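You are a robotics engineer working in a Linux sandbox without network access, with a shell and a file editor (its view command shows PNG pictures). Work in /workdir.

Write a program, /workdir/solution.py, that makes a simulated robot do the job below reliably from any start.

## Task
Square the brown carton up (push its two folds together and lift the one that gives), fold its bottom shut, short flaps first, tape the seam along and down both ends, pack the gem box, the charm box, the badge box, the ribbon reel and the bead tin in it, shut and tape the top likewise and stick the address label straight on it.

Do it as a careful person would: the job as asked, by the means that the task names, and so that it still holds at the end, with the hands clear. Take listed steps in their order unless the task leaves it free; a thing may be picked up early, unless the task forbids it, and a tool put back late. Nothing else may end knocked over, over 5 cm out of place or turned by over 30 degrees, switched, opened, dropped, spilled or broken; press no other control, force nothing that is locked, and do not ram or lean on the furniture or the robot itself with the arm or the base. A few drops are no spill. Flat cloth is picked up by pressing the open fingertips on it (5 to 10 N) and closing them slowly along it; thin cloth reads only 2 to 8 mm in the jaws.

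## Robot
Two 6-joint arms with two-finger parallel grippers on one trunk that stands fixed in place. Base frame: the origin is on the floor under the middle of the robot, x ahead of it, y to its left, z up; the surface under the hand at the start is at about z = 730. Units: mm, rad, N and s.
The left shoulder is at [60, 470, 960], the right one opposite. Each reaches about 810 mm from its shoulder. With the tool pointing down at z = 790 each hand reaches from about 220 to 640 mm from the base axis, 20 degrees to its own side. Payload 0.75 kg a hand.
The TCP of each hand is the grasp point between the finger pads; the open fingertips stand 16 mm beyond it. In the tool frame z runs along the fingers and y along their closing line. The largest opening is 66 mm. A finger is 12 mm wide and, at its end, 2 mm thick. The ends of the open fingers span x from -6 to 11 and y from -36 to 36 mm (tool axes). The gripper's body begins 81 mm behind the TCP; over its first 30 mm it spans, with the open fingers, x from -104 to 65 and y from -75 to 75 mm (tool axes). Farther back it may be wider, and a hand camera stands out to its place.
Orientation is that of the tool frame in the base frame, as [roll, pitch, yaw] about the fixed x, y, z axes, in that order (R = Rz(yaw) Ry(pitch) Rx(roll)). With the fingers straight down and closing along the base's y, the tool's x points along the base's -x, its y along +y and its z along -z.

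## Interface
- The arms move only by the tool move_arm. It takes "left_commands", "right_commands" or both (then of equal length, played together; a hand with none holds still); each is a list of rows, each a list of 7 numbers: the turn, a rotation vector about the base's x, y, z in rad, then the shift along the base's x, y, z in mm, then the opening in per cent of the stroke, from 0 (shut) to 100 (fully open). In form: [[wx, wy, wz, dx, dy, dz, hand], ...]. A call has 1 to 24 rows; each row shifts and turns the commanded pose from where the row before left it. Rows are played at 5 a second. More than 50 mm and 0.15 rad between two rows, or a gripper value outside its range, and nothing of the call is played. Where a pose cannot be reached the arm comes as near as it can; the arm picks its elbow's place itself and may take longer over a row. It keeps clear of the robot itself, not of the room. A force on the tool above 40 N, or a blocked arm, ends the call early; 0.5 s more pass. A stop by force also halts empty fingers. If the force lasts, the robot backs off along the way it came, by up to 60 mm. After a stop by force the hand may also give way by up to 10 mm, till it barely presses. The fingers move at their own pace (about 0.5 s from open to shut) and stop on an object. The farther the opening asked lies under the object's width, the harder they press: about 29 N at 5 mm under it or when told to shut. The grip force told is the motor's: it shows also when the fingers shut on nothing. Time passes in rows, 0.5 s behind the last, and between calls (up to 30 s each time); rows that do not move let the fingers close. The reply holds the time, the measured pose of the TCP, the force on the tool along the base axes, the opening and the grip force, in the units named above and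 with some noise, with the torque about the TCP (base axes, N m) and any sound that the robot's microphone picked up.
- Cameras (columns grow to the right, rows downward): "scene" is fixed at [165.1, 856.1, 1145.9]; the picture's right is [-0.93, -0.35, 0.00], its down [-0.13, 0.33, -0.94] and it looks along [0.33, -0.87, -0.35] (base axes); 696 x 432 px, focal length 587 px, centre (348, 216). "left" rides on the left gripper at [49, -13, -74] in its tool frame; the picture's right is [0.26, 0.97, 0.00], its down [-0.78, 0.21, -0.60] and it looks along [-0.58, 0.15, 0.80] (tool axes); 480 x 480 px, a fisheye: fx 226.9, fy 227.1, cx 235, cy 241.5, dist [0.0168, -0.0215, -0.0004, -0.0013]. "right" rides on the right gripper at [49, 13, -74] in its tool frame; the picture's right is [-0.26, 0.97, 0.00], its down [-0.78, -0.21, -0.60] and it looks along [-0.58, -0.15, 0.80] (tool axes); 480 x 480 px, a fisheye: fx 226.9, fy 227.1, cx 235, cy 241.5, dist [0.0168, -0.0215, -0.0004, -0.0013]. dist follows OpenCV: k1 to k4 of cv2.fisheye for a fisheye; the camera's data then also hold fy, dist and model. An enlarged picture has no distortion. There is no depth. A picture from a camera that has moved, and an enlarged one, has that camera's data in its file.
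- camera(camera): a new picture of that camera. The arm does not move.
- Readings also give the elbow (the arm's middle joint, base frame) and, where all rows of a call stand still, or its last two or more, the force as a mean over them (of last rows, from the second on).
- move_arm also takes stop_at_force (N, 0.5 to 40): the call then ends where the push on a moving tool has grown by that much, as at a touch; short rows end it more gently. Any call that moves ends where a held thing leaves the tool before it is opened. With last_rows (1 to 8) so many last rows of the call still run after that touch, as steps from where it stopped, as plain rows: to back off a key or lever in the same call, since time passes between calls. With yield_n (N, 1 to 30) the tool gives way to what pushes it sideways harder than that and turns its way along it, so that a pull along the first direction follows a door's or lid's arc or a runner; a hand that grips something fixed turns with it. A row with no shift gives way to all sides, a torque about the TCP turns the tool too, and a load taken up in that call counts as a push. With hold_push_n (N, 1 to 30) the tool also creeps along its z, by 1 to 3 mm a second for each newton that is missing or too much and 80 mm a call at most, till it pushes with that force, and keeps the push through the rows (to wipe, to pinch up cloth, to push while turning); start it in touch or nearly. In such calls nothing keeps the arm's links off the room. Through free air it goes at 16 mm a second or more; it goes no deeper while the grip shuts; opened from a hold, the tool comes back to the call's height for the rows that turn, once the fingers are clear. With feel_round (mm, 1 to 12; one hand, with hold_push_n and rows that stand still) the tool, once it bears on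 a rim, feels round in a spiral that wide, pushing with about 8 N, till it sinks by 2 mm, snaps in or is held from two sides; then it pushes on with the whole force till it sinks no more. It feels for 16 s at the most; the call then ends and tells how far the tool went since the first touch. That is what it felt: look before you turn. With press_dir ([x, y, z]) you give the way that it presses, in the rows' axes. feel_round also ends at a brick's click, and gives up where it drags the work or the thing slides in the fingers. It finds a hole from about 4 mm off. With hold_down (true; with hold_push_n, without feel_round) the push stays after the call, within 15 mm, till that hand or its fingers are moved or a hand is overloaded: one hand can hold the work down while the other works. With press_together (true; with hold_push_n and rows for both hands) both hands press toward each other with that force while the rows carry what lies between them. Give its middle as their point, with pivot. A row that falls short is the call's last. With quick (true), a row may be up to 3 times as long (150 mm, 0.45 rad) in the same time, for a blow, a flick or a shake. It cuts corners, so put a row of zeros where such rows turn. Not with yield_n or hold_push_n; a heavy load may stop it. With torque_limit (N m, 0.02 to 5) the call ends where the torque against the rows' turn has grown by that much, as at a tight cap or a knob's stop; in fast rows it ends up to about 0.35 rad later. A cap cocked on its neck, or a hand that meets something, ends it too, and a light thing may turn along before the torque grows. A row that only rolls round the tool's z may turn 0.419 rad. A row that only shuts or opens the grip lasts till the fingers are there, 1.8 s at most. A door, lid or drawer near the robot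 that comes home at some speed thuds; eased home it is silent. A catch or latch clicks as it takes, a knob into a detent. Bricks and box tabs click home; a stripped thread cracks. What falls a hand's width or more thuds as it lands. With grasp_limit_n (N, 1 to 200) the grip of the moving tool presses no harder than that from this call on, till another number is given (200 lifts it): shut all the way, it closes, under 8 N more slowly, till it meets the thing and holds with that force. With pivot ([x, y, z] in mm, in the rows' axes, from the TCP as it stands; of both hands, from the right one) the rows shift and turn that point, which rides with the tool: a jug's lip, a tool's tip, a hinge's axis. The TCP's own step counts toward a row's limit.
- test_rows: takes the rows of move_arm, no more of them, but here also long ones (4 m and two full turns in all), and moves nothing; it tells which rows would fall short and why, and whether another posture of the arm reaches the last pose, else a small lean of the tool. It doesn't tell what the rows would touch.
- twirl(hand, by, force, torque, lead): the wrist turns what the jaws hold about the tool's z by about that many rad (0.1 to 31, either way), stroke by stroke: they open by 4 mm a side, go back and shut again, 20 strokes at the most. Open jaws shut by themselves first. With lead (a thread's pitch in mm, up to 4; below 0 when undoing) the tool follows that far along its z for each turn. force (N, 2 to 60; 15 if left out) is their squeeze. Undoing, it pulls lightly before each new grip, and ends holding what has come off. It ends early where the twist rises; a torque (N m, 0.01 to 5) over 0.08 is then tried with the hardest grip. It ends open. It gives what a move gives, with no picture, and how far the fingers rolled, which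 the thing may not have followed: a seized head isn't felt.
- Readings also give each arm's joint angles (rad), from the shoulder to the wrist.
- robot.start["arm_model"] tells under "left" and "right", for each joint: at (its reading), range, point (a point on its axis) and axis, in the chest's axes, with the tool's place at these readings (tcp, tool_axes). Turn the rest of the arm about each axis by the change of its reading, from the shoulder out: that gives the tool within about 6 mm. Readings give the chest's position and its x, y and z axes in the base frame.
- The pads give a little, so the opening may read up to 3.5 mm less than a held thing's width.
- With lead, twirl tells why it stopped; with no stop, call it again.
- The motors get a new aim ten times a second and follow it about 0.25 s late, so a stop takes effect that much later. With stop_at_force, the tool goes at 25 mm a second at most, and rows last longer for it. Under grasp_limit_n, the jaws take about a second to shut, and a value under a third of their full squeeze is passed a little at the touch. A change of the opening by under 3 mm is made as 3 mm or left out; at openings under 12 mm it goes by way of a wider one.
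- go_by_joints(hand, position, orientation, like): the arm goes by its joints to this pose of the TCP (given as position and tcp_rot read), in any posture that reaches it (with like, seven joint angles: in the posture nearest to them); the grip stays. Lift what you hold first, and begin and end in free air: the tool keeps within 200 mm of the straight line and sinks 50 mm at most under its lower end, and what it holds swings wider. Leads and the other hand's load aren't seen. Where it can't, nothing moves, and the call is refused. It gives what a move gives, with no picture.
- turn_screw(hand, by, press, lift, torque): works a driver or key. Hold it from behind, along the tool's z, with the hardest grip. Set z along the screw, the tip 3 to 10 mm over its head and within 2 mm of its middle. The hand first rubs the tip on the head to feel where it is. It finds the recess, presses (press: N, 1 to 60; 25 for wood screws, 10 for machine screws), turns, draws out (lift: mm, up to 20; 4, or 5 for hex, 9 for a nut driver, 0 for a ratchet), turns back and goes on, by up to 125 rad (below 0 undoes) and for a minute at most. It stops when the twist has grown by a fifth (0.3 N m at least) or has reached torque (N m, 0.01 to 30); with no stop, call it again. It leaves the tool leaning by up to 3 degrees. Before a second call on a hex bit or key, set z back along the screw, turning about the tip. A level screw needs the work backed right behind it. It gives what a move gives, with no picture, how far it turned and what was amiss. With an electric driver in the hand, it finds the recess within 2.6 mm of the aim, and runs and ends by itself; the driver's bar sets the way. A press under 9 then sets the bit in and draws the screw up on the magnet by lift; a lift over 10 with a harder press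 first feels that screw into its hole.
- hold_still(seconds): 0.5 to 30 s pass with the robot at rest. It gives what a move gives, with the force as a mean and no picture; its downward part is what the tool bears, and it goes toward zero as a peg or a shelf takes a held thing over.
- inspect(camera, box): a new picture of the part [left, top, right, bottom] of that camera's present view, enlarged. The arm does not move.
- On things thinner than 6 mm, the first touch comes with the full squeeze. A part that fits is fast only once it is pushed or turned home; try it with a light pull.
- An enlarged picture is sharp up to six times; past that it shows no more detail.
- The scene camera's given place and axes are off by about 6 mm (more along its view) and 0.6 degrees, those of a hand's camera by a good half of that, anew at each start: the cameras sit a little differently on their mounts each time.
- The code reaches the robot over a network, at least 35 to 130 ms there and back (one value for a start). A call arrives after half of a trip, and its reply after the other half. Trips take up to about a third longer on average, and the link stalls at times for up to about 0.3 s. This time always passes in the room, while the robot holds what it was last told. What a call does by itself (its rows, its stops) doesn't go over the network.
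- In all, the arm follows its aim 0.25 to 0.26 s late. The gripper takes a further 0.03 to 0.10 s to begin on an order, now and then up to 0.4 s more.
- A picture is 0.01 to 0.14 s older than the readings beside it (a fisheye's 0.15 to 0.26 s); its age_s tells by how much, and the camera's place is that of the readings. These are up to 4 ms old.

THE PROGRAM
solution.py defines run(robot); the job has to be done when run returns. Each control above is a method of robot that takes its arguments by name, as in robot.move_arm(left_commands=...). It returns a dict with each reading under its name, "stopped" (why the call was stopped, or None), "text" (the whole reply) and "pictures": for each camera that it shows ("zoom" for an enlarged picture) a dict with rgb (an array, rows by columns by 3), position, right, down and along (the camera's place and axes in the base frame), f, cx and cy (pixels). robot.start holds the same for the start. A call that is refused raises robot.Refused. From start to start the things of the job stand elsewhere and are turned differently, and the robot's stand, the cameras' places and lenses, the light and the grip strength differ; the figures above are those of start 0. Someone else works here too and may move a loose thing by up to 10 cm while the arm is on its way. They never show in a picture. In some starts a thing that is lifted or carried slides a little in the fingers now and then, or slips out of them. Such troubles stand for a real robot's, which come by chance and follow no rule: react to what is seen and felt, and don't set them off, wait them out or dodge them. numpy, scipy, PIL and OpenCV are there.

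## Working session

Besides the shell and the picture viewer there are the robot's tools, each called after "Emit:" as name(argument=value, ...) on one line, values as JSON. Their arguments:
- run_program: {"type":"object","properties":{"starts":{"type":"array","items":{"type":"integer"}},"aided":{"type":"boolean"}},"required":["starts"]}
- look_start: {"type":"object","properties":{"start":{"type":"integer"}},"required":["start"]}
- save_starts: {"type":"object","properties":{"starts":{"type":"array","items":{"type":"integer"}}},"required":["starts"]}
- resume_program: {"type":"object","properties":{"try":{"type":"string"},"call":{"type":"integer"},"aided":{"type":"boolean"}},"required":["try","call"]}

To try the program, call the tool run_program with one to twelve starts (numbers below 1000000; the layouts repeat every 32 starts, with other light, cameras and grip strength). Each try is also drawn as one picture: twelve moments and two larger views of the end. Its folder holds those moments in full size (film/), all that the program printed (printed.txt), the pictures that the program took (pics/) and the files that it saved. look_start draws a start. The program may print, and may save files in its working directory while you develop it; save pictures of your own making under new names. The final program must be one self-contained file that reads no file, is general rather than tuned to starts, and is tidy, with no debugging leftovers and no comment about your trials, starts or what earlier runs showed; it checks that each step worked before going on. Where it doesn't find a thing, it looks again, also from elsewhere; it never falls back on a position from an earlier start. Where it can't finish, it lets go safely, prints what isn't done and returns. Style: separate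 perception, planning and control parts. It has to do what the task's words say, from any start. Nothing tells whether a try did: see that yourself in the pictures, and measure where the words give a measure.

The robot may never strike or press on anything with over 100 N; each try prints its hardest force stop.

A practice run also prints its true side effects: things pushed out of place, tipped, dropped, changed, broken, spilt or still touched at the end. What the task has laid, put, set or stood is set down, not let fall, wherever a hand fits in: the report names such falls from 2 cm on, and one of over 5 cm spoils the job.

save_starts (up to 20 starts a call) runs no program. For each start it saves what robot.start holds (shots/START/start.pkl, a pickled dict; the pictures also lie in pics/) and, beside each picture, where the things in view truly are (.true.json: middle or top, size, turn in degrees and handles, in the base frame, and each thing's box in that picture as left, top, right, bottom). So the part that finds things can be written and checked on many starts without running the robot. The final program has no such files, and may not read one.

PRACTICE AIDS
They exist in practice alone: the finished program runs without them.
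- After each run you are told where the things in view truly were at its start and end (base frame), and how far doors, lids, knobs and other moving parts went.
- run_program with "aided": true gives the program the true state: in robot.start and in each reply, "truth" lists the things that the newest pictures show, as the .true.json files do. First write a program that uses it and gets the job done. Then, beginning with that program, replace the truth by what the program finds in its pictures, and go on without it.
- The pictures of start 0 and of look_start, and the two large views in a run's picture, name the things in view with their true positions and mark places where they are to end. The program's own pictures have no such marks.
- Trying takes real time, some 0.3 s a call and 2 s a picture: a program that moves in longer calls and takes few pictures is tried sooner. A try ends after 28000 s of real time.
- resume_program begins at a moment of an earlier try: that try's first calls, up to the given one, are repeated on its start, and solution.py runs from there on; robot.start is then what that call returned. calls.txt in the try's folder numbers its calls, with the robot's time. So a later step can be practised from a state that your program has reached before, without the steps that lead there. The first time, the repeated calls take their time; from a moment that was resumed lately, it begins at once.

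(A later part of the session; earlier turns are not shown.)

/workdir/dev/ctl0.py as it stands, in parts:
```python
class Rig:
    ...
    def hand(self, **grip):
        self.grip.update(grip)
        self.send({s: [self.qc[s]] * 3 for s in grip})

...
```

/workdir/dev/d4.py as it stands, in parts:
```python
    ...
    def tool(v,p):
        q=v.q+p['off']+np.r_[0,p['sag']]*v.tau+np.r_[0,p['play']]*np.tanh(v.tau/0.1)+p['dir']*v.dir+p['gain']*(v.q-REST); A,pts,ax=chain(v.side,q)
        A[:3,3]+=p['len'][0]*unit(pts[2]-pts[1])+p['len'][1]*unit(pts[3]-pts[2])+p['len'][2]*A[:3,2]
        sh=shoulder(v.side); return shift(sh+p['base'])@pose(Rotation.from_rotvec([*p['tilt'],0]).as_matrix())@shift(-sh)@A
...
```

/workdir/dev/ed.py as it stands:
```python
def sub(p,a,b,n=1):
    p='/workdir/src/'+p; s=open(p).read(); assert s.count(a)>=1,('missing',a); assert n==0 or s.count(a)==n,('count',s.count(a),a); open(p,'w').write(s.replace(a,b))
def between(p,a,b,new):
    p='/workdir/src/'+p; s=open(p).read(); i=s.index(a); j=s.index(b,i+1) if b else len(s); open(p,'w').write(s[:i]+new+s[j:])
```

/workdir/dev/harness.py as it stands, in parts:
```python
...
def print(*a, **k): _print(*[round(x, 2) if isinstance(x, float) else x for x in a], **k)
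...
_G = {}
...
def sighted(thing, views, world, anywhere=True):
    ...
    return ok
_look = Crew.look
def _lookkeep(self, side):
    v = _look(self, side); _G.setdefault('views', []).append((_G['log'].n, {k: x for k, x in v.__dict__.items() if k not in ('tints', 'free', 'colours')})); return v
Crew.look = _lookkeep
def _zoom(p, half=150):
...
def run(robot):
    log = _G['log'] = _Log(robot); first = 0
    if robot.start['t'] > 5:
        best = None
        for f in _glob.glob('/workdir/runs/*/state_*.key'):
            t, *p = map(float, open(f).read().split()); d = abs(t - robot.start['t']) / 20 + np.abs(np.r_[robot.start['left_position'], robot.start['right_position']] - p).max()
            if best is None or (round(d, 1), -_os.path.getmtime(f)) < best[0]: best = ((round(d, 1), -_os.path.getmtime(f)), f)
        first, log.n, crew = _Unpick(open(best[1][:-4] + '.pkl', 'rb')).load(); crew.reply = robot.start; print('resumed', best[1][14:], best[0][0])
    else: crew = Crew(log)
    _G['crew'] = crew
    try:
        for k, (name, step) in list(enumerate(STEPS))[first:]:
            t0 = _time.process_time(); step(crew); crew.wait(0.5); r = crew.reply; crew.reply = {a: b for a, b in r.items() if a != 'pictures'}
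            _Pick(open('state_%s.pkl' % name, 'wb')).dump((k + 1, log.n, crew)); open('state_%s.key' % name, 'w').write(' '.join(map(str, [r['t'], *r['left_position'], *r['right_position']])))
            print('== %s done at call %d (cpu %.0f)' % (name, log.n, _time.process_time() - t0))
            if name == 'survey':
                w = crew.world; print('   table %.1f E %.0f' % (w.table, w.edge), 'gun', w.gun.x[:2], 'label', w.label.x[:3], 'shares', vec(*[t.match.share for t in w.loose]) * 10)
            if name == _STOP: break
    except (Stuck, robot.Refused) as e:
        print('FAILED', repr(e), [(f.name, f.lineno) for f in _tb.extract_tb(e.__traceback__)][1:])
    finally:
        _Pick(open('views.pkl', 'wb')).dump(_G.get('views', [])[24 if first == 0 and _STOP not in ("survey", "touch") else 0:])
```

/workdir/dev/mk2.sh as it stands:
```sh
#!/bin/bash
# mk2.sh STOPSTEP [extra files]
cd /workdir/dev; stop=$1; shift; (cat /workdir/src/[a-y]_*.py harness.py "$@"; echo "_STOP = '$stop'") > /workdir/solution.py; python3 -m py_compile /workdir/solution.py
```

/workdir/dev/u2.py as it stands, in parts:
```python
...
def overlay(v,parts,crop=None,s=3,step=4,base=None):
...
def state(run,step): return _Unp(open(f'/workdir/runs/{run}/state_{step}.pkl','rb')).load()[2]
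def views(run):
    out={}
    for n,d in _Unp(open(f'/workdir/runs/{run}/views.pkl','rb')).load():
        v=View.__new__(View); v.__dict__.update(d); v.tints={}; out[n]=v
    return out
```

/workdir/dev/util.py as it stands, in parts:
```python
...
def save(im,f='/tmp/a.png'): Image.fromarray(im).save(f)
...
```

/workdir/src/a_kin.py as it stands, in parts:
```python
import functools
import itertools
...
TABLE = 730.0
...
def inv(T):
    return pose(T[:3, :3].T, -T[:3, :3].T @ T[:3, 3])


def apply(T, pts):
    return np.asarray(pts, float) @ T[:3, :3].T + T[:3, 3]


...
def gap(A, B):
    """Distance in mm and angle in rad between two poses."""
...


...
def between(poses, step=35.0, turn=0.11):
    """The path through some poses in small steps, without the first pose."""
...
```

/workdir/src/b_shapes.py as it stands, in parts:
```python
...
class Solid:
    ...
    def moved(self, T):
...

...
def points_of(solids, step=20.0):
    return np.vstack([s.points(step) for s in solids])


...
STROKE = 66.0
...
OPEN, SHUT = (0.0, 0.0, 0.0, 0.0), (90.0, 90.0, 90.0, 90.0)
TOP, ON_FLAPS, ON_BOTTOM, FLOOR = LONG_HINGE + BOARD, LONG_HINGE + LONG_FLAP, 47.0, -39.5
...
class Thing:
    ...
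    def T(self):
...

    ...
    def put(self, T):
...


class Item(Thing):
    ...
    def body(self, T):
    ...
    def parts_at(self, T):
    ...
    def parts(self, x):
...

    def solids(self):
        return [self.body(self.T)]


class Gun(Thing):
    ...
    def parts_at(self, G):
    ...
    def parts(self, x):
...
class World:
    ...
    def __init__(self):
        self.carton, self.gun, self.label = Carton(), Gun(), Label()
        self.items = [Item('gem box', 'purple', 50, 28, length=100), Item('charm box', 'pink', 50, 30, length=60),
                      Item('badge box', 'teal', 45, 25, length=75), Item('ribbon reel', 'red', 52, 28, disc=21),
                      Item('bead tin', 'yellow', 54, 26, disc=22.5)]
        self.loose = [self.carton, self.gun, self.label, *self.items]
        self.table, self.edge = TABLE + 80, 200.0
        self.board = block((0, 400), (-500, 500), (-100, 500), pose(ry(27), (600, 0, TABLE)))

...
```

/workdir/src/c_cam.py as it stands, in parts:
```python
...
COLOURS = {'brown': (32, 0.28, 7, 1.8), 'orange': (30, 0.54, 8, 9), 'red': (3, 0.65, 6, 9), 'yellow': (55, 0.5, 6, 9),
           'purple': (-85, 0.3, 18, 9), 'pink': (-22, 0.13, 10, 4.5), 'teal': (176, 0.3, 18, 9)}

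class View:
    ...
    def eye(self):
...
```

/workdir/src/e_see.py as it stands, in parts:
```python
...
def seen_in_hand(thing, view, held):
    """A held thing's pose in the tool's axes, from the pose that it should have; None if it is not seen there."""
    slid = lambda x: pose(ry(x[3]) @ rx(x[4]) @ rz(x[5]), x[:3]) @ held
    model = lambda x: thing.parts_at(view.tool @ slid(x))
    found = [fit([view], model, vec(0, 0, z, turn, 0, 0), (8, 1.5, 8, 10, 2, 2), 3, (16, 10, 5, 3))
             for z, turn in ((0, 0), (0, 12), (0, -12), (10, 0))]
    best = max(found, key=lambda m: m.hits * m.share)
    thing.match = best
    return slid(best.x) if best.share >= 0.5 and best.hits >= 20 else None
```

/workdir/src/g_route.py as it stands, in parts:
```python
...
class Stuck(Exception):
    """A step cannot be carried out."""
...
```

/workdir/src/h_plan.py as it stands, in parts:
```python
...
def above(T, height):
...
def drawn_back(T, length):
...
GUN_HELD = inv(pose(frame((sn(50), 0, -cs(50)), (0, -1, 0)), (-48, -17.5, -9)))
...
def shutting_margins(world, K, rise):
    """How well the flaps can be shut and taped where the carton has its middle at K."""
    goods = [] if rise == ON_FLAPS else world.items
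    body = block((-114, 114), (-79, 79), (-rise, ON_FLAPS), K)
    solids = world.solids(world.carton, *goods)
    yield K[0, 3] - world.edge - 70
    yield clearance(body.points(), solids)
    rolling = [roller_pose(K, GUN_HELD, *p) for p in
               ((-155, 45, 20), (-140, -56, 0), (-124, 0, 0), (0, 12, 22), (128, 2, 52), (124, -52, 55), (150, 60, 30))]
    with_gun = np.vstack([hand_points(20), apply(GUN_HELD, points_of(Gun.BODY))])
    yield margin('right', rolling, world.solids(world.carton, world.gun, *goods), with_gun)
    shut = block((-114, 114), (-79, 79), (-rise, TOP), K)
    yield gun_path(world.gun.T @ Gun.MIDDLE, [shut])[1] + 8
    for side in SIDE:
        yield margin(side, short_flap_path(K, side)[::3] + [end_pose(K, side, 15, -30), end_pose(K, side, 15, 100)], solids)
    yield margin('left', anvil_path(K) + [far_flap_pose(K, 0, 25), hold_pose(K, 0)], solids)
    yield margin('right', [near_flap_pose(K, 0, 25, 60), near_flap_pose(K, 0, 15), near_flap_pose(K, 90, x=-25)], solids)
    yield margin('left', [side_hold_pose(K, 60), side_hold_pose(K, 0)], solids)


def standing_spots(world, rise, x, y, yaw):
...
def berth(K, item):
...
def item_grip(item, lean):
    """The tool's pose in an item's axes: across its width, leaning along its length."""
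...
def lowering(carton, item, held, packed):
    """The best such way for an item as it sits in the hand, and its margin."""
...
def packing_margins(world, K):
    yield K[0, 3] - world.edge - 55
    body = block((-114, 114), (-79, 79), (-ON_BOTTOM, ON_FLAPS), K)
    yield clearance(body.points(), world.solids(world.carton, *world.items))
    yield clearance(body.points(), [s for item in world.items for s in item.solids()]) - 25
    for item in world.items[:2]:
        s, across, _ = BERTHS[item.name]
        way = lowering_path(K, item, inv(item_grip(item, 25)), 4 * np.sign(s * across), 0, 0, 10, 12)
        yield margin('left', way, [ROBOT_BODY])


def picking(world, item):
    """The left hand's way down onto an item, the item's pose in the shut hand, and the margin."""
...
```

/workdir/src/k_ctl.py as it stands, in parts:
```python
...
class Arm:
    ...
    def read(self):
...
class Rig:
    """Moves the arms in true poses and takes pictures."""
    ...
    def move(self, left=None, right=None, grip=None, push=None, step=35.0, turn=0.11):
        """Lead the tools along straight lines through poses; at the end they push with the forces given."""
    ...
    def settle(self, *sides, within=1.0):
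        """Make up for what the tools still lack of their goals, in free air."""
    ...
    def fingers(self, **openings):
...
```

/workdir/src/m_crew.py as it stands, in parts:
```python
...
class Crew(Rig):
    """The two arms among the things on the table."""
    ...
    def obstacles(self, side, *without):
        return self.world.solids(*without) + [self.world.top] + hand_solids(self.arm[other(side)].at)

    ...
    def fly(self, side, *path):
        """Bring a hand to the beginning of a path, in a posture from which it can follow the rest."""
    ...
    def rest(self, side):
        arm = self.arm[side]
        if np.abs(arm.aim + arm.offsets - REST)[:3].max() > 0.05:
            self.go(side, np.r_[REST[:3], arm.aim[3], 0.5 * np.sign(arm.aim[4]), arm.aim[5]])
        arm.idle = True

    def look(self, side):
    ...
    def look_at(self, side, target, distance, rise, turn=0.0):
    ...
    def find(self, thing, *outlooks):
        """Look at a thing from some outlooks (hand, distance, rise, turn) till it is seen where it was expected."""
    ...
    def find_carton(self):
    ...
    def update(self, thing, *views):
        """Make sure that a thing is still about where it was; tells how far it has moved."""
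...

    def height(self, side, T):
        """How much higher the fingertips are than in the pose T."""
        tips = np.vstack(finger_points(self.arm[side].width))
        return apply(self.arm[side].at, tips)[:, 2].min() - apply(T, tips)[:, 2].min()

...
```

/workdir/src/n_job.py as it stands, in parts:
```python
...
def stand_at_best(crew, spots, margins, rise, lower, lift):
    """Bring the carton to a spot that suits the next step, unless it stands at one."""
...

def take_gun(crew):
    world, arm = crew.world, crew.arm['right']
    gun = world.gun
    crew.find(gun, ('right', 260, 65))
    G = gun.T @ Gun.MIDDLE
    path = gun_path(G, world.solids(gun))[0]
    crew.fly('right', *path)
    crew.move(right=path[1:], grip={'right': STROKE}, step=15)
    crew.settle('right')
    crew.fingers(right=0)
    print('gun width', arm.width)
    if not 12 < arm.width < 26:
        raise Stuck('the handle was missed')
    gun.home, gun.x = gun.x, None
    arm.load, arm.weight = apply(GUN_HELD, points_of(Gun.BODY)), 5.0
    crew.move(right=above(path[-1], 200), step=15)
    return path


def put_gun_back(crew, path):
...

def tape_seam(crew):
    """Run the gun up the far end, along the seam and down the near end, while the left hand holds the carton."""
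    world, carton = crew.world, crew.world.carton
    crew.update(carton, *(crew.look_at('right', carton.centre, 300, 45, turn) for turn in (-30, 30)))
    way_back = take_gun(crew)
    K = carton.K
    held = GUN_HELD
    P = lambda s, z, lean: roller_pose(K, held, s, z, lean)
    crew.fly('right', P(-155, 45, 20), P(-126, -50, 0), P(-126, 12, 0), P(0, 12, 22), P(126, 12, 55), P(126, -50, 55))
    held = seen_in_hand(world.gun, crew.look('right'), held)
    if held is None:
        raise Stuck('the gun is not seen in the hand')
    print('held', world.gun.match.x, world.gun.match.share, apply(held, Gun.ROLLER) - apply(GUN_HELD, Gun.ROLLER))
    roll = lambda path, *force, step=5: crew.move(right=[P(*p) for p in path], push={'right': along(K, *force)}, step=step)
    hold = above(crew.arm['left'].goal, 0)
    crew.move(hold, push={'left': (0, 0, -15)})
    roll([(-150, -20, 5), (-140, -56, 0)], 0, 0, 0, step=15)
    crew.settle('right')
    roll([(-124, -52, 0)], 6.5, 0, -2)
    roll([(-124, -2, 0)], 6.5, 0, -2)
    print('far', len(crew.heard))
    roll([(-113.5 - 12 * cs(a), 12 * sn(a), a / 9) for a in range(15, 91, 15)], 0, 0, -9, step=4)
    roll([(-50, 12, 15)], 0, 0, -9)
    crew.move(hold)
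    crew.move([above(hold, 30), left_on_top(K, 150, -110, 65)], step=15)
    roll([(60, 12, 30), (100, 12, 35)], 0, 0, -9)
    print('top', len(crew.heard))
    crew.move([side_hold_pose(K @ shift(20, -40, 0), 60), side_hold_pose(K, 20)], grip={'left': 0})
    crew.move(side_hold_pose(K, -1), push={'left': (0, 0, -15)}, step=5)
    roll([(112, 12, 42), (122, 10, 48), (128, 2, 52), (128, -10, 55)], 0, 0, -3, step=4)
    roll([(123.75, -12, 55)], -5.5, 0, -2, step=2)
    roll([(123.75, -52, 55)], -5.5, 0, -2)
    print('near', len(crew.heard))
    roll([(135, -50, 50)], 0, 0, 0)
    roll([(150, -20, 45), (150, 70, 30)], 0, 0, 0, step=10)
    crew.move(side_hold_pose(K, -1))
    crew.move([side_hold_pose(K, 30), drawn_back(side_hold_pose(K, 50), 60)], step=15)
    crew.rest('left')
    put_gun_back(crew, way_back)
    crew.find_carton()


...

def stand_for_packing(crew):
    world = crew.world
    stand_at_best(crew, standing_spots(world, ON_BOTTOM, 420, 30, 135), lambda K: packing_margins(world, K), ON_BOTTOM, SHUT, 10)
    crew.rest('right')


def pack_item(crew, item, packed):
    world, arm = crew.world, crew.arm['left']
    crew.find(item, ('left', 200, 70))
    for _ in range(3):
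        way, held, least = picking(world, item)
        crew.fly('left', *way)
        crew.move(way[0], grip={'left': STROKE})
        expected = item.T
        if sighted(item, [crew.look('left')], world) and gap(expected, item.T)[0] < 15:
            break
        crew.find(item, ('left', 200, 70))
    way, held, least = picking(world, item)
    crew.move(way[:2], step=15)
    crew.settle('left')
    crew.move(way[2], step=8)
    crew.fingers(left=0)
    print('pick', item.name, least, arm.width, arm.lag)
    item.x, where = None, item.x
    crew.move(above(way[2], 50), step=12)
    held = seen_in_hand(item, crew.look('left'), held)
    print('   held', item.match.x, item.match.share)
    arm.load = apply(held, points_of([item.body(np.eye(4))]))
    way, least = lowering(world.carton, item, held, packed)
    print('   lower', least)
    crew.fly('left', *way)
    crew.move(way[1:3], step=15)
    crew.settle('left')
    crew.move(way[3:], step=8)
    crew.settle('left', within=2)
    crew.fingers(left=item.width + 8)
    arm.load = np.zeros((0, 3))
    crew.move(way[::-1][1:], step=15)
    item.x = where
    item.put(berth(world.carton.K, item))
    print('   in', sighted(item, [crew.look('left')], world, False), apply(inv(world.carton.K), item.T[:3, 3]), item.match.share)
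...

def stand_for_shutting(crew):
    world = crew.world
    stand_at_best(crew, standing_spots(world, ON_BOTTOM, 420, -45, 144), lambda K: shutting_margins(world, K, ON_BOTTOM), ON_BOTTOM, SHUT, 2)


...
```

```bash
cd /workdir/dev; python3 - <<'EOF'
from ed import *
between('n_job.py','def stand_for_packing','def stand_for_shutting','''def stand_for_packing(crew):
    world = crew.world
    stand_at_best(crew, standing_spots(world, ON_BOTTOM, 420, 30, 135), lambda K: packing_margins(world, K), ON_BOTTOM, SHUT, 10)


def take_item(crew, item):
    """Pick an item up with the left hand; tells how it sits there."""
    world, arm = crew.world, crew.arm['left']
    crew.find(item, ('left', 200, 70))
    way = picking(world, item)[0]
    crew.fly('left', *way)
    crew.move(way[:2], grip={'left': STROKE}, step=15)
    planned = item.T
    if crew.update(item, crew.look('left')) > 12:
        raise Stuck('the %s was moved' % item.name)
    way, held, least = picking(world, item)
    if gap(way[1], arm.goal)[1] > 0.5:
        raise Stuck('the %s was turned' % item.name)
    crew.move(way[1], step=15)
    crew.settle('left')
    crew.move(way[2], step=8)
    crew.fingers(left=0)
    print('pick', item.name, least, arm.width, arm.lag, gap(planned, item.T)[0])
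    if abs(arm.width - item.width) > 6:
        raise Stuck('the %s was missed' % item.name)
    crew.hold('left', item, held, way[2])
    crew.move(above(way[2], 50), step=12)
    return held


def pack_item(crew, item):
    world, arm = crew.world, crew.arm['left']
    carton, packed = world.carton, [s for other_item in world.packed for s in other_item.solids()]
    crew.look_at('right', carton.centre, 380, 45, -10)
    held = take_item(crew, item)
    crew.fly('left', *lowering(carton, item, held, packed)[0])
    held = crew.in_hand('left', item, held)
    if crew.update(carton, crew.look_at('right', carton.centre, 380, 45, -10)) > 25:
        raise Stuck('the carton was moved')
    way, least = lowering(carton, item, held, packed)
    print('   held', item.match.x, item.match.share, 'lower', least)
    crew.move(way[:3], step=15)
    crew.settle('left')
    crew.move(way[3:], step=8)
    crew.settle('left', within=2)
    crew.fingers(left=item.width + 8)
    crew.let_go('left', berth(carton.K, item))
    world.loose.remove(item)
    world.packed.append(item)
    crew.move(way[::-1][1:], step=15)
    print('   in', sighted(item, [crew.look('left')], world, False), apply(inv(carton.K), item.T[:3, 3]), item.match.share)


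def pack(crew):
    for item in crew.world.items:
        if item not in crew.world.packed:
            persist(crew, pack_item, item)
    crew.find_carton()


def persist(crew, step, *args):
    """Do a step; where it goes wrong, back off and begin it anew."""
    for tries_left in range(3, -1, -1):
        try:
            return step(crew, *args)
        except (Stuck, crew.robot.Refused) as trouble:
            print('%s; backing off' % trouble)
            crew.back_off()
            if not tries_left:
                raise


''')
sub('m_crew.py','''    def height(self''','''    def hold(self, side, thing, held, taken_at, weight=0.0):
        """Take note that a hand holds a thing, and of the pose in which it can put it back."""
        arm = self.arm[side]
        arm.holds, arm.taken_at, arm.weight = thing, taken_at, weight
        arm.load = apply(held, points_of(thing.own_solids()))

    def let_go(self, side, T=None):
        arm = self.arm[side]
        if T is not None:
            arm.holds.put(T)
        arm.holds, arm.load, arm.weight = None, np.zeros((0, 3)), 0.0

    def in_hand(self, side, thing, held):
        """See how a thing sits in a hand."""
        held = seen_in_hand(thing, self.look(side), held) if self.arm[side].width > 10 else None
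        if held is None:
            raise Stuck('the %s has slipped' % thing.name)
        return held

    def put_back(self, side):
        arm = self.arm[side]
        place = arm.taken_at
        self.fly(side, above(place, 120), place)
        self.move(**{side: above(place, 2)}, step=15)
        self.fingers(**{side: STROKE})
        self.let_go(side)
        self.move(**{side: [drawn_back(above(place, 2), 20), above(drawn_back(place, 20), 80)]}, step=15)

    def back_off(self):
        """Take both hands off the work, with what they hold put back."""
        for side, arm in self.arm.items():
            if arm.holds and arm.width < 10:
                self.let_go(side)
            if not arm.holds:
                self.fingers(**{side: min(arm.width + 15, STROKE)})
            if not arm.idle:
                for way_out in (above(drawn_back(arm.goal, 40), 70), above(arm.goal, 40), drawn_back(arm.goal, 60)):
                    with contextlib.suppress(Stuck):
                        self.move(**{side: way_out}, step=15)
                        break
        for side, arm in self.arm.items():
            if arm.holds:
                self.put_back(side)
            self.rest(side)

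    def height(self''')
sub('m_crew.py','''        return self.world.solids(*without) + [self.world.top]''','''        held = [arm.holds for arm in self.arm.values()]
        return self.world.solids(*held, *without) + [self.world.top]''')
sub('k_ctl.py','    idle = True\n','    idle, holds = True, None\n')
sub('a_kin.py','import functools','import contextlib\nimport functools')
sub('b_shapes.py','''    def solids(self):
        return [self.body(self.T)]
''','''    def own_solids(self):
        return [self.body(np.eye(4))]

    def solids(self):
        return [self.body(self.T)]
''')
sub('b_shapes.py','''    def solids(self):
        return [s.moved(self.T @ self.MIDDLE) for s in self.BODY]''','''    def own_solids(self):
        return self.BODY

    def solids(self):
        return [s.moved(self.T @ self.MIDDLE) for s in self.BODY]''')
sub('b_shapes.py','''        self.table, self.edge = TABLE + 80, 200.0''','''        self.packed = []
        self.table, self.edge = TABLE + 80, 200.0''')
between('n_job.py','''    gun.home, gun.x''','def tape_seam','''    crew.hold('right', gun, GUN_HELD, path[-1], 5.0)
    crew.move(right=above(path[-1], 200), step=15)


''')
sub('n_job.py','way_back = take_gun(crew)','take_gun(crew)')
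sub('n_job.py','put_gun_back(crew, way_back)',"crew.put_back('right')")
between('n_job.py',"    held = seen_in_hand(world.gun","    print('held'","    held = crew.in_hand('right', world.gun, held)\n")
sub('n_job.py',"(-140, -56, 0)","(-140, -68, 0)")
sub('n_job.py',"(-124, -52, 0)","(-124, -66, 0)")
sub('n_job.py',"(123.75, -52, 55)","(123.75, -66, 55)")
sub('n_job.py',"(135, -50, 50)","(135, -64, 50)")
sub('h_plan.py',"[s for item in world.items for s in item.solids()]) - 25","[s for item in world.items if item in world.loose for s in item.solids()]) - 25")
sub('h_plan.py','''    goods = [] if rise == ON_FLAPS else world.items
''','')
sub('h_plan.py',", *goods)",")",0)
s=open('harness.py').read()
s=s.replace("crew.reply = robot.start; print","crew.reply = robot.start; crew.world.__dict__.setdefault('packed', []); print")
open('harness.py','w').write(s)
EOF
./mk2.sh topspot
```

```text
(no output)
```

Emit:
resume_program(try="078_start1", call=301, aided=true)

```text
start 1: the program ran to its end; ended at 827 s after 159 calls; force stops 0; side effects: none; picture: runs/079_start1/film.png
truly, at the start (base frame, mm): brown carton middle [460.0, 80.0, 732.0], turned -90.0 degrees; gem box middle [380.0, 421.0, 744.0], turned -55.0 degrees; brown carton inside top [420.0, 80.0, 808.0], turned -90.0 degrees; charm box middle [486.0, 463.0, 745.0], turned 130.0 degrees; badge box middle [359.0, 238.0, 742.0], turned -20.0 degrees; ribbon reel middle [455.0, 284.0, 744.0], turned 162.0 degrees; bead tin middle [622.0, 427.0, 743.0], turned 68.0 degrees; address label middle [515.0, -440.0, 805.0], turned -90.0 degrees; brown carton back bottom flap middle [376.0, -70.0, 741.0], turned to 0.0 degrees (shut 90.0, open 0.0); brown carton back wall middle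 [460.0, -70.0, 741.0], turned to 178.0 degrees (shut 90.0, open 0.0); brown carton front bottom flap middle [376.0, 80.0, 732.0], turned to 0.0 degrees (shut 90.0, open 0.0); brown carton left bottom flap middle [380.0, 115.0, 738.0], turned to 0.0 degrees (shut 90.0, open 0.0); brown carton left wall middle [460.0, 115.0, 738.0], turned to 2.0 degrees (shut 90.0, open 0.0); brown carton back top flap middle [544.0, -70.0, 741.0], turned to 0.0 degrees (shut 90.0, open 0.0); brown carton front top flap middle [544.0, 80.0, 732.0], turned to 0.0 degrees (shut 90.0, open 0.0); brown carton left top flap middle [540.0, 115.0, 738.0], turned to 0.0 degrees (shut 90.0, open 0.0)
truly, at the end (base frame, mm): brown carton middle [334.0, -1.0, 777.0], turned 154.0 degrees; gem box middle [417.0, 69.0, 751.0], turned -116.0 degrees; brown carton inside top [368.0, 68.0, 738.0], turned 154.0 degrees; charm box middle [443.0, 438.0, 745.0], turned 126.0 degrees; badge box middle [359.0, 238.0, 742.0], turned -20.0 degrees; ribbon reel middle [455.0, 284.0, 744.0], turned 162.0 degrees; bead tin middle [622.0, 427.0, 743.0], turned 68.0 degrees; address label middle [515.0, -440.0, 805.0], turned -90.0 degrees; label feeder middle [541.0, -440.0, 767.0], turned -90.0 degrees; red tape gun middle [502.0, -283.0, 759.0], turned 2.0 degrees
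truly, parts that move: brown carton back bottom flap turns from 90 (shut) to 0 (open) degrees: 0 at the start, 0 to 90.1 on the way, 90.1 at the end; brown carton back wall turns from 90 (shut) to 0 (open) degrees: 178 at the start, 87.8 to 178 on the way, 87.8 at the end; brown carton front bottom flap turns from 90 (shut) to 0 (open) degrees: 0 at the start, 0 to 90.2 on the way, 90.1 at the end; brown carton left bottom flap turns from 90 (shut) to 0 (open) degrees: 0 at the start, 0 to 89.9 on the way, 89.8 at the end; brown carton left wall turns from 90 (shut) to 0 (open) degrees: 2 at the start, 2 to 92.2 on the way, 92.2 at the end; brown carton back top flap turns from 90 (shut) to 0 (open) degrees: 0 at the start, -1.8 to 0.2 on the way, 0.2 at the end; brown carton front top flap turns from 90 (shut) to 0 (open) degrees: 0 at the start, 0 to 0.9 on the way, 0.9 at the end; brown carton left top flap turns from 90 (shut) to 0 (open) degrees: 0 at the start, 0 to 0 on the way, 0 at the end
resumed 078_start1/state_packspot.key 0.1
pick gem box 31.96 48.5 [-0.8  0.1 -0.9] 2.31
   [318] STOP stopped in row 5 (left hand): the held thing left the tool; the commanded pose is now the measured one <pack:2024 persist:2032 pack_item:2002 take_item:1994>
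a move ended early; backing off
pick gem box 32.1 48.5 [-0.2 -0.   1.3] 2.19
   [346] carton [373  64 153 729  87   0  -3   1   3] 0.86 err [ 2.5 -0.7 -0.7] 0.4 | BTF=0 BW=88 FTF=1 LBF=90 LTF=0 LW=92 RTF=-0 RW=92
   held [ 0.6 -0.1  1.5 -0.6 -0.2  0.1] 0.98 lower 5.62
   in True [-41.1 -18.6 -39.6] 1.0
pick charm box 40.0 48.1 [ 0.1 -0.  -1.7] 2.51
the charm box has slipped; backing off
pick charm box 40.0 48.1 [0.5 1.2 0.3] 2.58
the charm box has slipped; backing off
   [423] NOT SEEN charm box
the charm box is not where it was; backing off
pick charm box 40.0 48.1 [-0.9 -0.1 -0.3] 2.6
the charm box has slipped; backing off
FAILED Stuck('the charm box has slipped') [('pack', 2024), ('persist', 2032), ('pack_item', 2004), ('in_hand', 1688)]
```

```bash
cd /workdir/dev; cat > q4.py <<'EOF'
from u2 import *
V=views('079_start1'); print({n:v.side[0] for n,v in V.items()})
c=state('078_start1','packspot'); it=c.world.items[1]; ims=[]
for n,v in V.items():
    if v.side=='left' and 45<v.opening<50 and n>350 and len(ims)<6:
        held=inv(item_grip(it,23)); h=seen_in_hand(it,v,held); print(n,it.match.x,it.match.share,it.match.hits)
        ims+=[overlay(v,it.parts_at(v.tool@held),s=1,base=b) for b in (None,'pink')]
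save(tile(ims,2))
EOF
python3 q4.py
```

```text
{304: 'r', 307: 'l', 311: 'l', 326: 'r', 329: 'l', 333: 'l', 343: 'l', 346: 'r', 354: 'l', 357: 'r', 360: 'l', 364: 'l', 376: 'l', 387: 'r', 390: 'l', 394: 'l', 404: 'l', 416: 'r', 419: 'l', 423: 'l', 431: 'r', 434: 'l', 437: 'l', 441: 'l', 451: 'l'}
376 [-3.96 -0.27  0.15  0.26  0.13 -0.31] 0.34782608695652173 8
404 [-1.3   0.13 -2.13 -7.21  0.06  0.35] 0.5 12
451 [-1.78 -0.24  1.71  2.28 -0.33 -0.72] 0.32 8
```

View /tmp/a.png

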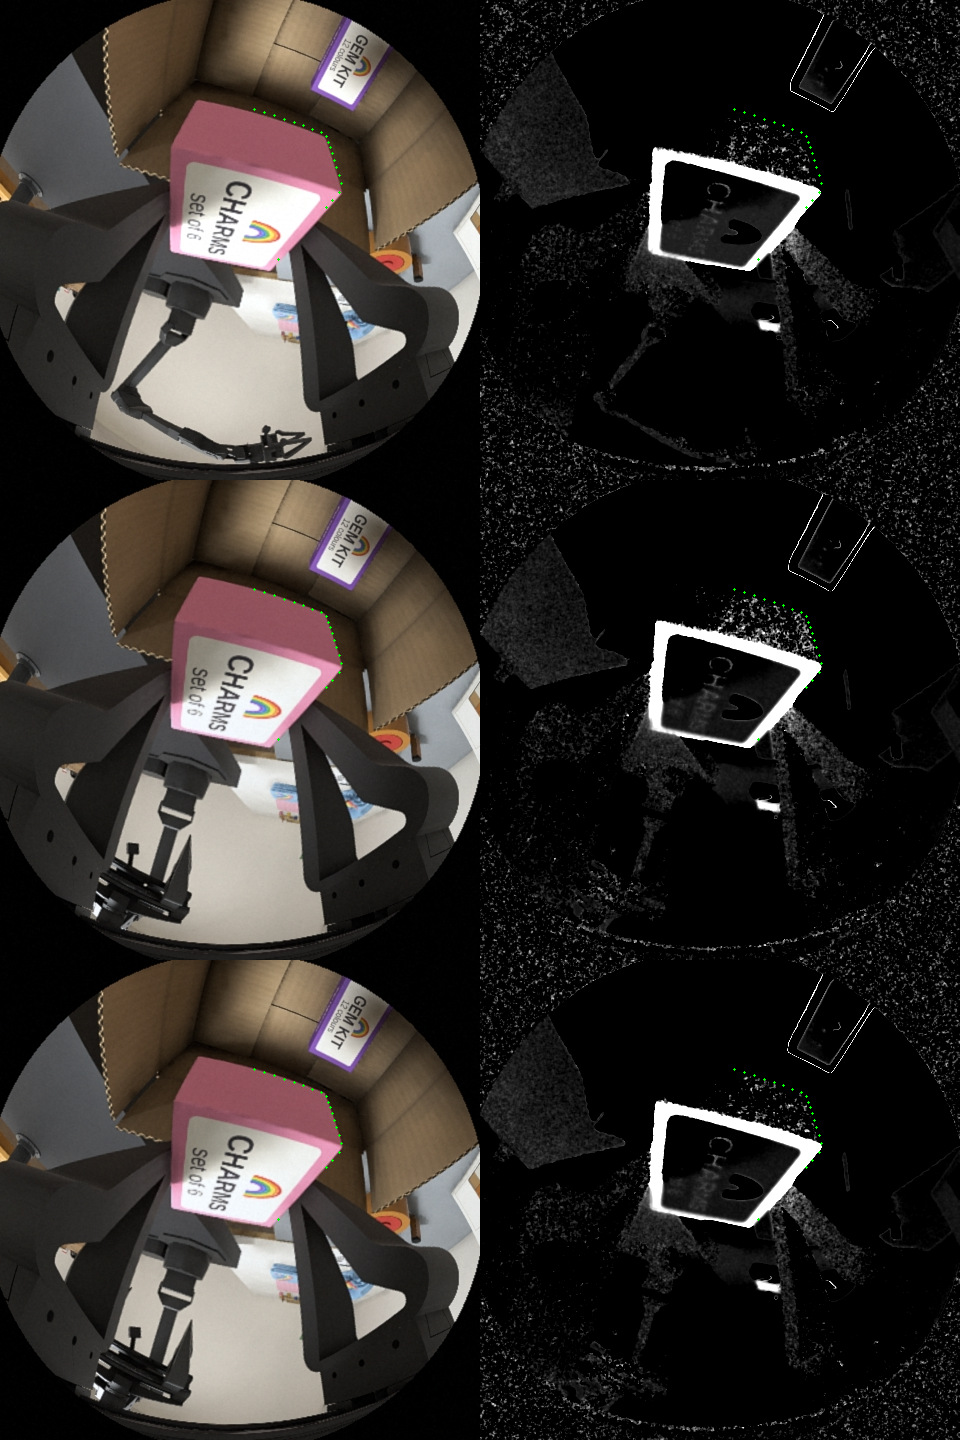

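```bash
cd /workdir/dev; cat > q5.py <<'EOF'
from u2 import *
V=views('079_start1'); v=V[376]; b,c=v.colours
for name,(x,y) in dict(side=(210,130),side2=(300,150),top=(180,200),rim=(250,175),brown=(150,120),brown2=(250,80),brown3=(420,150),gem=(325,100)).items():
    z=c[y-2:y+3,x-2:x+3].mean(); print(name,round(math.degrees(np.angle(z))),round(abs(z),2),b[y,x].round())
c0=state('078_start1','packspot'); it=c0.world.items[1]
v=V[423]; ims=[overlay(v,it.parts(it.x),s=1,base=b) for b in (None,'pink')]
for COL in ((-22, 0.13, 10, 4.5),(-17,0.15,14,3.8),(-15,0.15,16,3.8)):
  COLOURS['pink']=COL
  for n in (376,404,451):
    v=V[n]; v.tints={}; v.screens=(); held=inv(item_grip(it,23)); h=seen_in_hand(it,v,held); print(COL,n,it.match.x,it.match.share,it.match.hits)
ims+=[overlay(v,it.parts_at(v.tool@held),s=1,base=b) for b in (None,'pink')]
save(tile(ims,2))
EOF
python3 q5.py
```

```text
side -5 0.38 113.0
side2 -6 0.37 116.0
top -8 0.31 93.0
rim 3 0.15 166.0
brown 28 0.26 41.0
brown2 32 0.28 56.0
brown3 32 0.26 104.0
gem 24 0.21 62.0
(-22, 0.13, 10, 4.5) 376 [-4.23  0.68  1.52  0.18  0.35 -0.52] 0.5238095238095238 33
(-22, 0.13, 10, 4.5) 404 [-1.11  0.64  1.29 -0.91  1.14  0.06] 0.59375 38
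(-22, 0.13, 10, 4.5) 451 [-2.53  0.88  2.48  0.18  0.73 -0.47] 0.484375 31
(-17, 0.15, 14, 3.8) 376 [-1.12  0.28 -1.01 -1.2   0.66  0.22] 0.96875 62
(-17, 0.15, 14, 3.8) 404 [ 0.24  0.32  0.21 -1.49  0.76  0.63] 0.984375 63
(-17, 0.15, 14, 3.8) 451 [ 0.33  0.33  0.24 -1.2   0.85  0.42] 0.96875 62
(-15, 0.15, 16, 3.8) 376 [-0.97  0.17 -1.25 -1.13  0.6   0.37] 0.96875 62
(-15, 0.15, 16, 3.8) 404 [ 0.38  0.26 -0.13 -1.44  0.76  0.64] 0.96875 62
(-15, 0.15, 16, 3.8) 451 [ 0.67  0.24 -0.11 -1.46  0.86  0.54] 0.9384615384615385 61
```

View /tmp/a.png

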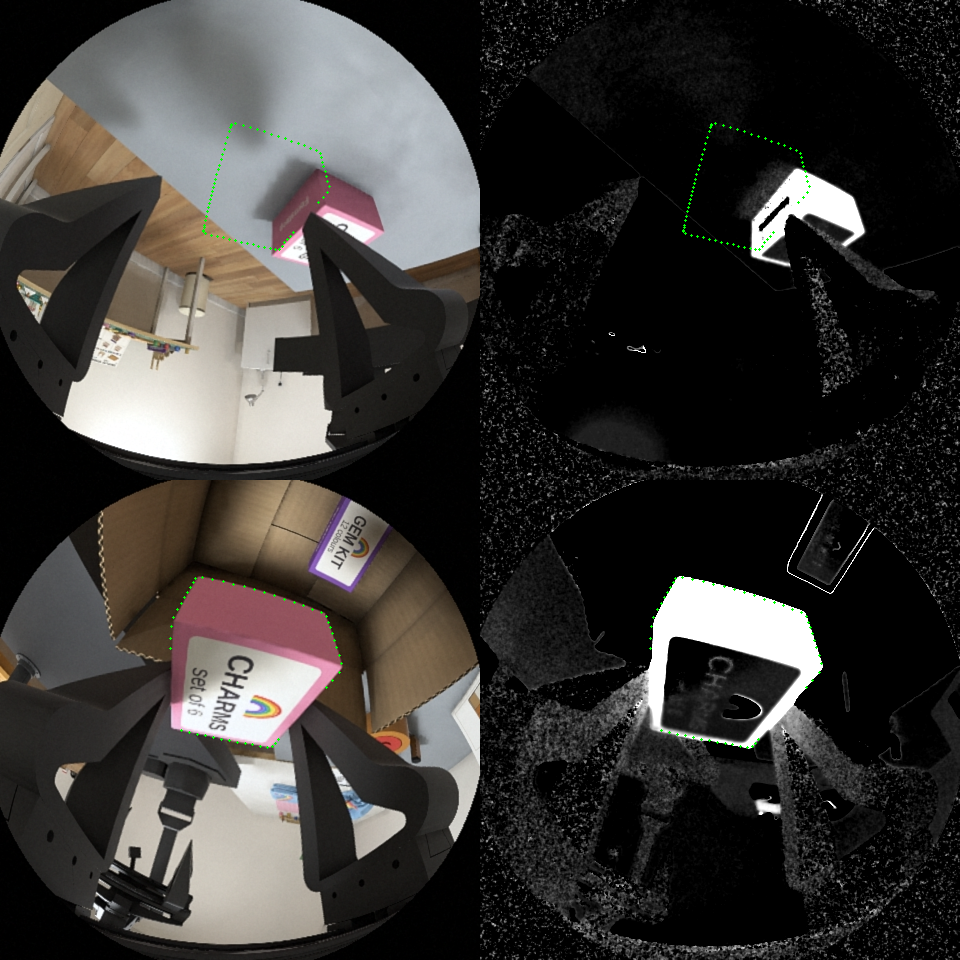

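```bash
cd /workdir/dev; python3 - <<'EOF'
from ed import *
sub('c_cam.py',"'pink': (-22, 0.13, 10, 4.5)","'pink': (-17, 0.15, 15, 3.8)")
between('m_crew.py','    def in_hand','    def put_back','''    def in_hand(self, side, thing, held):
        """See how a thing sits in a hand."""
        if self.arm[side].width < 10:
            raise Stuck('the %s has slipped out' % thing.name)
        return seen_in_hand(thing, super().look(side), held)

''')
sub('e_see.py','''from the pose that it should have; None if it is not seen there."""''','''from the pose that it should have."""''')
sub('e_see.py',"best.hits >= 20 else None","best.hits >= 20 else held")
s=open('harness.py').read()
s=s.replace("_look = Crew.look","_look = Rig.look").replace("Crew.look = _lookkeep","Rig.look = _lookkeep").replace("_G.setdefault('views', []).append((_G['log'].n, {k: x for k, x in v.__dict__.items() if k not in ('tints', 'free', 'colours')}))","_G.setdefault('views', []).append((_G['log'].n, v))")
s=s.replace("""dump(_G.get('views', [])[24 if first == 0 and _STOP not in ("survey", "touch") else 0:])""","""dump([(n, {k: x for k, x in v.__dict__.items() if k not in ('tints', 'free', 'colours')}) for n, v in _G.get('views', [])])""")
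open('harness.py','w').write(s)
EOF
./mk2.sh topspot; cat d5.py | head -30; timeout 400 python3 d5.py 2>&1 | tail -40
```

```text
exec(open('u2.py').read())
ims=[]
NAMES={'carton':'brown carton','tape gun':'red tape gun'}
for run in sys.argv[1:]:
    V,T,c=calibrated(run); t0=time.time(); w=World(); w.table=TABLE; w.edge=table_edge(V); w.board=board_solid(T['marks']); print(run,w.edge)
    for t in w.loose:
        ok=sighted(t,V,w); tr=T[NAMES.get(t.name,t.name)]
        if not ok: print('  MISSING',t.name); continue
        m=t.match; print('  %-14s'%t.name,m.x[:2]-tr['centre'][:2],'%.1f'%wrap(m.x[2]-tr['yaw'],90),m.x[3:5]-([730,0] if len(m.x)>4 else 730),m.hits,'%.2f'%m.share,'%.1fs'%(time.time()-t0))
        if t in (w.gun,w.label): ims.append(overlay(best_views(V,t.centre-(40,0,0),1)[0],t.parts(t.x),400,s=2,step=5))
save(tile(ims,4))
Traceback (most recent call last):
  File "/workdir/dev/d5.py", line 11, in <module>
    save(tile(ims,4))
         ~~~~^^^^^^^
  File "<string>", line 12, in tile
ValueError: max() iterable argument is empty
```

Emit:
resume_program(try="078_start1", call=301, aided=true)

```text
start 1: the program ran to its end; ended at 829 s after 195 calls; force stops 0; side effects: none; picture: runs/080_start1/film.png
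truly, at the start (base frame, mm): brown carton middle [460.0, 80.0, 732.0], turned -90.0 degrees; gem box middle [380.0, 421.0, 744.0], turned -55.0 degrees; brown carton inside top [420.0, 80.0, 808.0], turned -90.0 degrees; charm box middle [486.0, 463.0, 745.0], turned 130.0 degrees; badge box middle [359.0, 238.0, 742.0], turned -20.0 degrees; ribbon reel middle [455.0, 284.0, 744.0], turned 162.0 degrees; bead tin middle [622.0, 427.0, 743.0], turned 68.0 degrees; address label middle [515.0, -440.0, 805.0], turned -90.0 degrees; brown carton back bottom flap middle [376.0, -70.0, 741.0], turned to 0.0 degrees (shut 90.0, open 0.0); brown carton back wall middle [460.0, -70.0, 741.0], turned to 178.0 degrees (shut 90.0, open 0.0); brown carton front bottom flap middle [376.0, 80.0, 732.0], turned to 0.0 degrees (shut 90.0, open 0.0); brown carton left bottom flap middle [380.0, 115.0, 738.0], turned to 0.0 degrees (shut 90.0, open 0.0); brown carton left wall middle [460.0, 115.0, 738.0], turned to 2.0 degrees (shut 90.0, open 0.0); brown carton back top flap middle [544.0, -70.0, 741.0], turned to 0.0 degrees (shut 90.0, open 0.0); brown carton front top flap middle [544.0, 80.0, 732.0], turned to 0.0 degrees (shut 90.0, open 0.0); brown carton left top flap middle [540.0, 115.0, 738.0], turned to 0.0 degrees (shut 90.0, open 0.0)
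truly, at the end (base frame, mm): brown carton middle [371.0, -116.0, 777.0], turned 145.0 degrees; gem box middle [462.0, -57.0, 751.0], turned -124.0 degrees; brown carton inside top [415.0, -53.0, 738.0], turned 145.0 degrees; ribbon reel middle [415.0, 5.0, 752.0], turned -106.0 degrees; bead tin middle [445.0, -19.0, 777.0], turned 129.0 degrees; address label middle [515.0, -440.0, 805.0], turned -90.0 degrees; brown carton right top flap middle [326.0, 9.0, 857.0], turned to -0.0 degrees (shut 90.0, open 0.0); brown carton front top flap middle [372.0, -115.0, 861.0], turned to 1.5 degrees (shut 90.0, open 0.0); brown carton right wall middle [326.0, 10.0, 777.0], turned to 92.2 degrees (shut 90.0, open 0.0); brown carton back top flap middle [464.0, 6.0, 861.0], turned to 0.2 degrees (shut 90.0, open 0.0); brown carton left top flap middle [509.0, -119.0, 857.0], turned to 0.0 degrees (shut 90.0, open 0.0); brown carton back wall middle [464.0, 6.0, 777.0], turned to 87.8 degrees (shut 90.0, open 0.0); brown carton left wall middle [509.0, -119.0, 777.0], turned to 92.2 degrees (shut 90.0, open 0.0); red tape gun middle [502.0, -283.0, 759.0], turned 2.0 degrees; label feeder middle [541.0, -440.0, 767.0], turned -90.0 degrees
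truly, parts that move: brown carton back bottom flap turns from 90 (shut) to 0 (open) degrees: 0 at the start, 0 to 90.1 on the way, 90.1 at the end; brown carton back wall turns from 90 (shut) to 0 (open) degrees: 178 at the start, 87.8 to 178 on the way, 87.8 at the end; brown carton front bottom flap turns from 90 (shut) to 0 (open) degrees: 0 at the start, 0 to 90.2 on the way, 90.1 at the end; brown carton left bottom flap turns from 90 (shut) to 0 (open) degrees: 0 at the start, 0 to 89.9 on the way, 89.8 at the end; brown carton left wall turns from 90 (shut) to 0 (open) degrees: 2 at the start, 2 to 92.2 on the way, 92.2 at the end; brown carton back top flap turns from 90 (shut) to 0 (open) degrees: 0 at the start, 0 to 0.2 on the way, 0.2 at the end; brown carton front top flap turns from 90 (shut) to 0 (open) degrees: 0 at the start, 0 to 1.5 on the way, 1.5 at the end; brown carton left top flap turns from 90 (shut) to 0 (open) degrees: 0 at the start, 0 to 0 on the way, 0 at the end
resumed 078_start1/state_packspot.key 0.1
pick gem box 32.08 48.5 [-1.8  1.  -1.5] 2.27
   [325] carton [372  64 153 729  86   0  -3   1   3] 0.87 err [ 2.1 -0.5 -0.6] 0.4 | BBF=90 BTF=0 BW=88 FBF=90 FTF=1 LBF=90 LTF=0 LW=92 RTF=-0 RW=92
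   held [-0.9  0.3 -0.4  0.2 -0.1  0.2] 1.0 lower 5.46
   in True [-39.  -18.  -39.8] 1.0
pick charm box 40.0 48.1 [-0.2 -1.2  0.7] 2.41
   [357] carton [372  65 153 729  87   0   0   1   3] 0.88 err [ 1.7  0.4 -0.6] -0.0 | BBF=90 BTF=0 BW=88 FBF=90 FTF=1 LBF=90 LTF=0 LW=92 RBF=90 RTF=-0 RW=92
   held [ 0.2  0.2  4.3 -5.5  0.6  0.5] 1.0 lower 6.3
   in True [ 32.4  40.2 -38.6] 0.69
pick badge box 24.09 47.3 [ 2.  -0.6  2.1] 3.16
   [389] carton [372  64 153 729  87   0   0   1   5] 0.93 err [ 1.5 -0.2 -0.5] 0.1 | BBF=90 BTF=0 BW=88 FBF=90 FTF=1 LBF=90 LTF=0 LW=92 RBF=90 RTF=-0 RW=92
   held [-1.   0.9  4.1  1.6  2.9  2.4] 0.74 lower 8.64
   in True [  4.3  22.6 -11. ] 0.9
   [407] NOT SEEN ribbon reel
the ribbon reel is not where it was; backing off
pick ribbon reel 29.16 50.7 [ 0.6 -2.2 -1.4] 2.33
   [438] carton [373  64 154 730  87   0  -2   1   3] 0.90 err [ 2.9 -0.7 -0.5] 0.6 | BBF=90 BTF=0 BW=88 FBF=90 FTF=1 LBF=90 LTF=0 LW=92 RBF=90 RTF=-0 RW=92
   held [-0.8 -0.3 -0.7  1.   0.1  0. ] 1.0 lower 5.2
   in True [ 37.7 -43.7 -39.2] 1.0
pick bead tin 29.51 52.0 [-0.2 -0.1 -0.9] 0.66
   [465] carton [373  64 153 730  87   0  -2   1   3] 0.90 err [ 2.4 -1.3 -0.4] 0.5 | BBF=90 BTF=0 BW=88 FBF=90 FTF=1 LBF=90 LTF=0 LW=92 RBF=90 RTF=-0 RW=92
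   held [-2.5 -0.1  0.4  0.1 -0.1  0. ] 1.0 lower 8.7
   in True [ -2.4 -39.6 -10.7] 1.0
   [480] carton [368  63 153 730  88   0  -5   1   1] 0.77 err [-1.2 -2.5  0. ] -0.0 | BBF=90 BTF=0 BW=88 FBF=90 FTF=1 LBF=90 LTF=0 LW=92 RBF=90 RTF=-0 RW=92
== pack done at call 481 (cpu 6)
spot [420. -60.] 144.0 [59.  52.5 22.1 43.  45.8 55.5 23.2 21.5 61.1]
carry right 30.02
   [495] carton [420 -59 145 730  86  -2   0   2   2] 0.79 err [ 1.7 -3.  -0.5] 0.4 | BBF=90 BTF=0 BW=88 FBF=90 FTF=2 LBF=90 LTF=0 LW=92 RBF=90 RTF=-0 RW=92
== topspot done at call 496 (cpu 1)
```

```bash
cd /workdir/dev; ./mk2.sh label; timeout 500 python3 d5.py 069_start3 069_start10 069_start15 069_start20 2>&1 | grep -v "gem\|badge\|bead\|label" | tail -40
```

```text
069_start3 241.0
  carton         [2.   0.02] 0.7 [-1.14  2.01] 221 0.95 2.0s
  tape gun       [3.13 1.13] -0.2 [-1.01] 474 0.86 2.3s
  charm box      [1.11 2.35] -0.1 [-0.21] 244 0.95 3.7s
  ribbon reel    [0.33 1.75] -14.4 [-1.27] 354 0.92 4.3s
069_start10 249.0
  carton         [8.55 0.31] -0.5 [-1.45  2.06] 337 0.94 1.7s
  tape gun       [9.78 0.92] 0.1 [-2.53] 367 0.95 2.0s
  charm box      [8.95 2.58] 0.9 [-1.51] 106 0.95 2.8s
  ribbon reel    [9.49 1.07] -10.1 [-3.65] 287 0.90 3.3s
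069_start15 249.0
  carton         [8.46 1.36] -0.2 [-0.67  1.74] 335 0.92 1.5s
  tape gun       [7.64 0.8 ] -0.3 [-1.37] 405 0.99 1.8s
  charm box      [8.76 1.87] -0.8 [4.35] 228 0.89 2.7s
  ribbon reel    [8.91 0.56] 7.2 [-0.81] 366 0.95 3.1s
069_start20 349.0
  carton         [6.67 2.73] -0.2 [0.42 2.04] 307 0.85 1.5s
  tape gun       [8.04 3.59] 0.1 [4.03] 470 0.95 1.8s
  charm box      [7.13 1.98] 0.4 [1.52] 189 0.64 2.9s
  ribbon reel    [4.88 3.65] -34.0 [3.05] 335 0.91 3.5s
```

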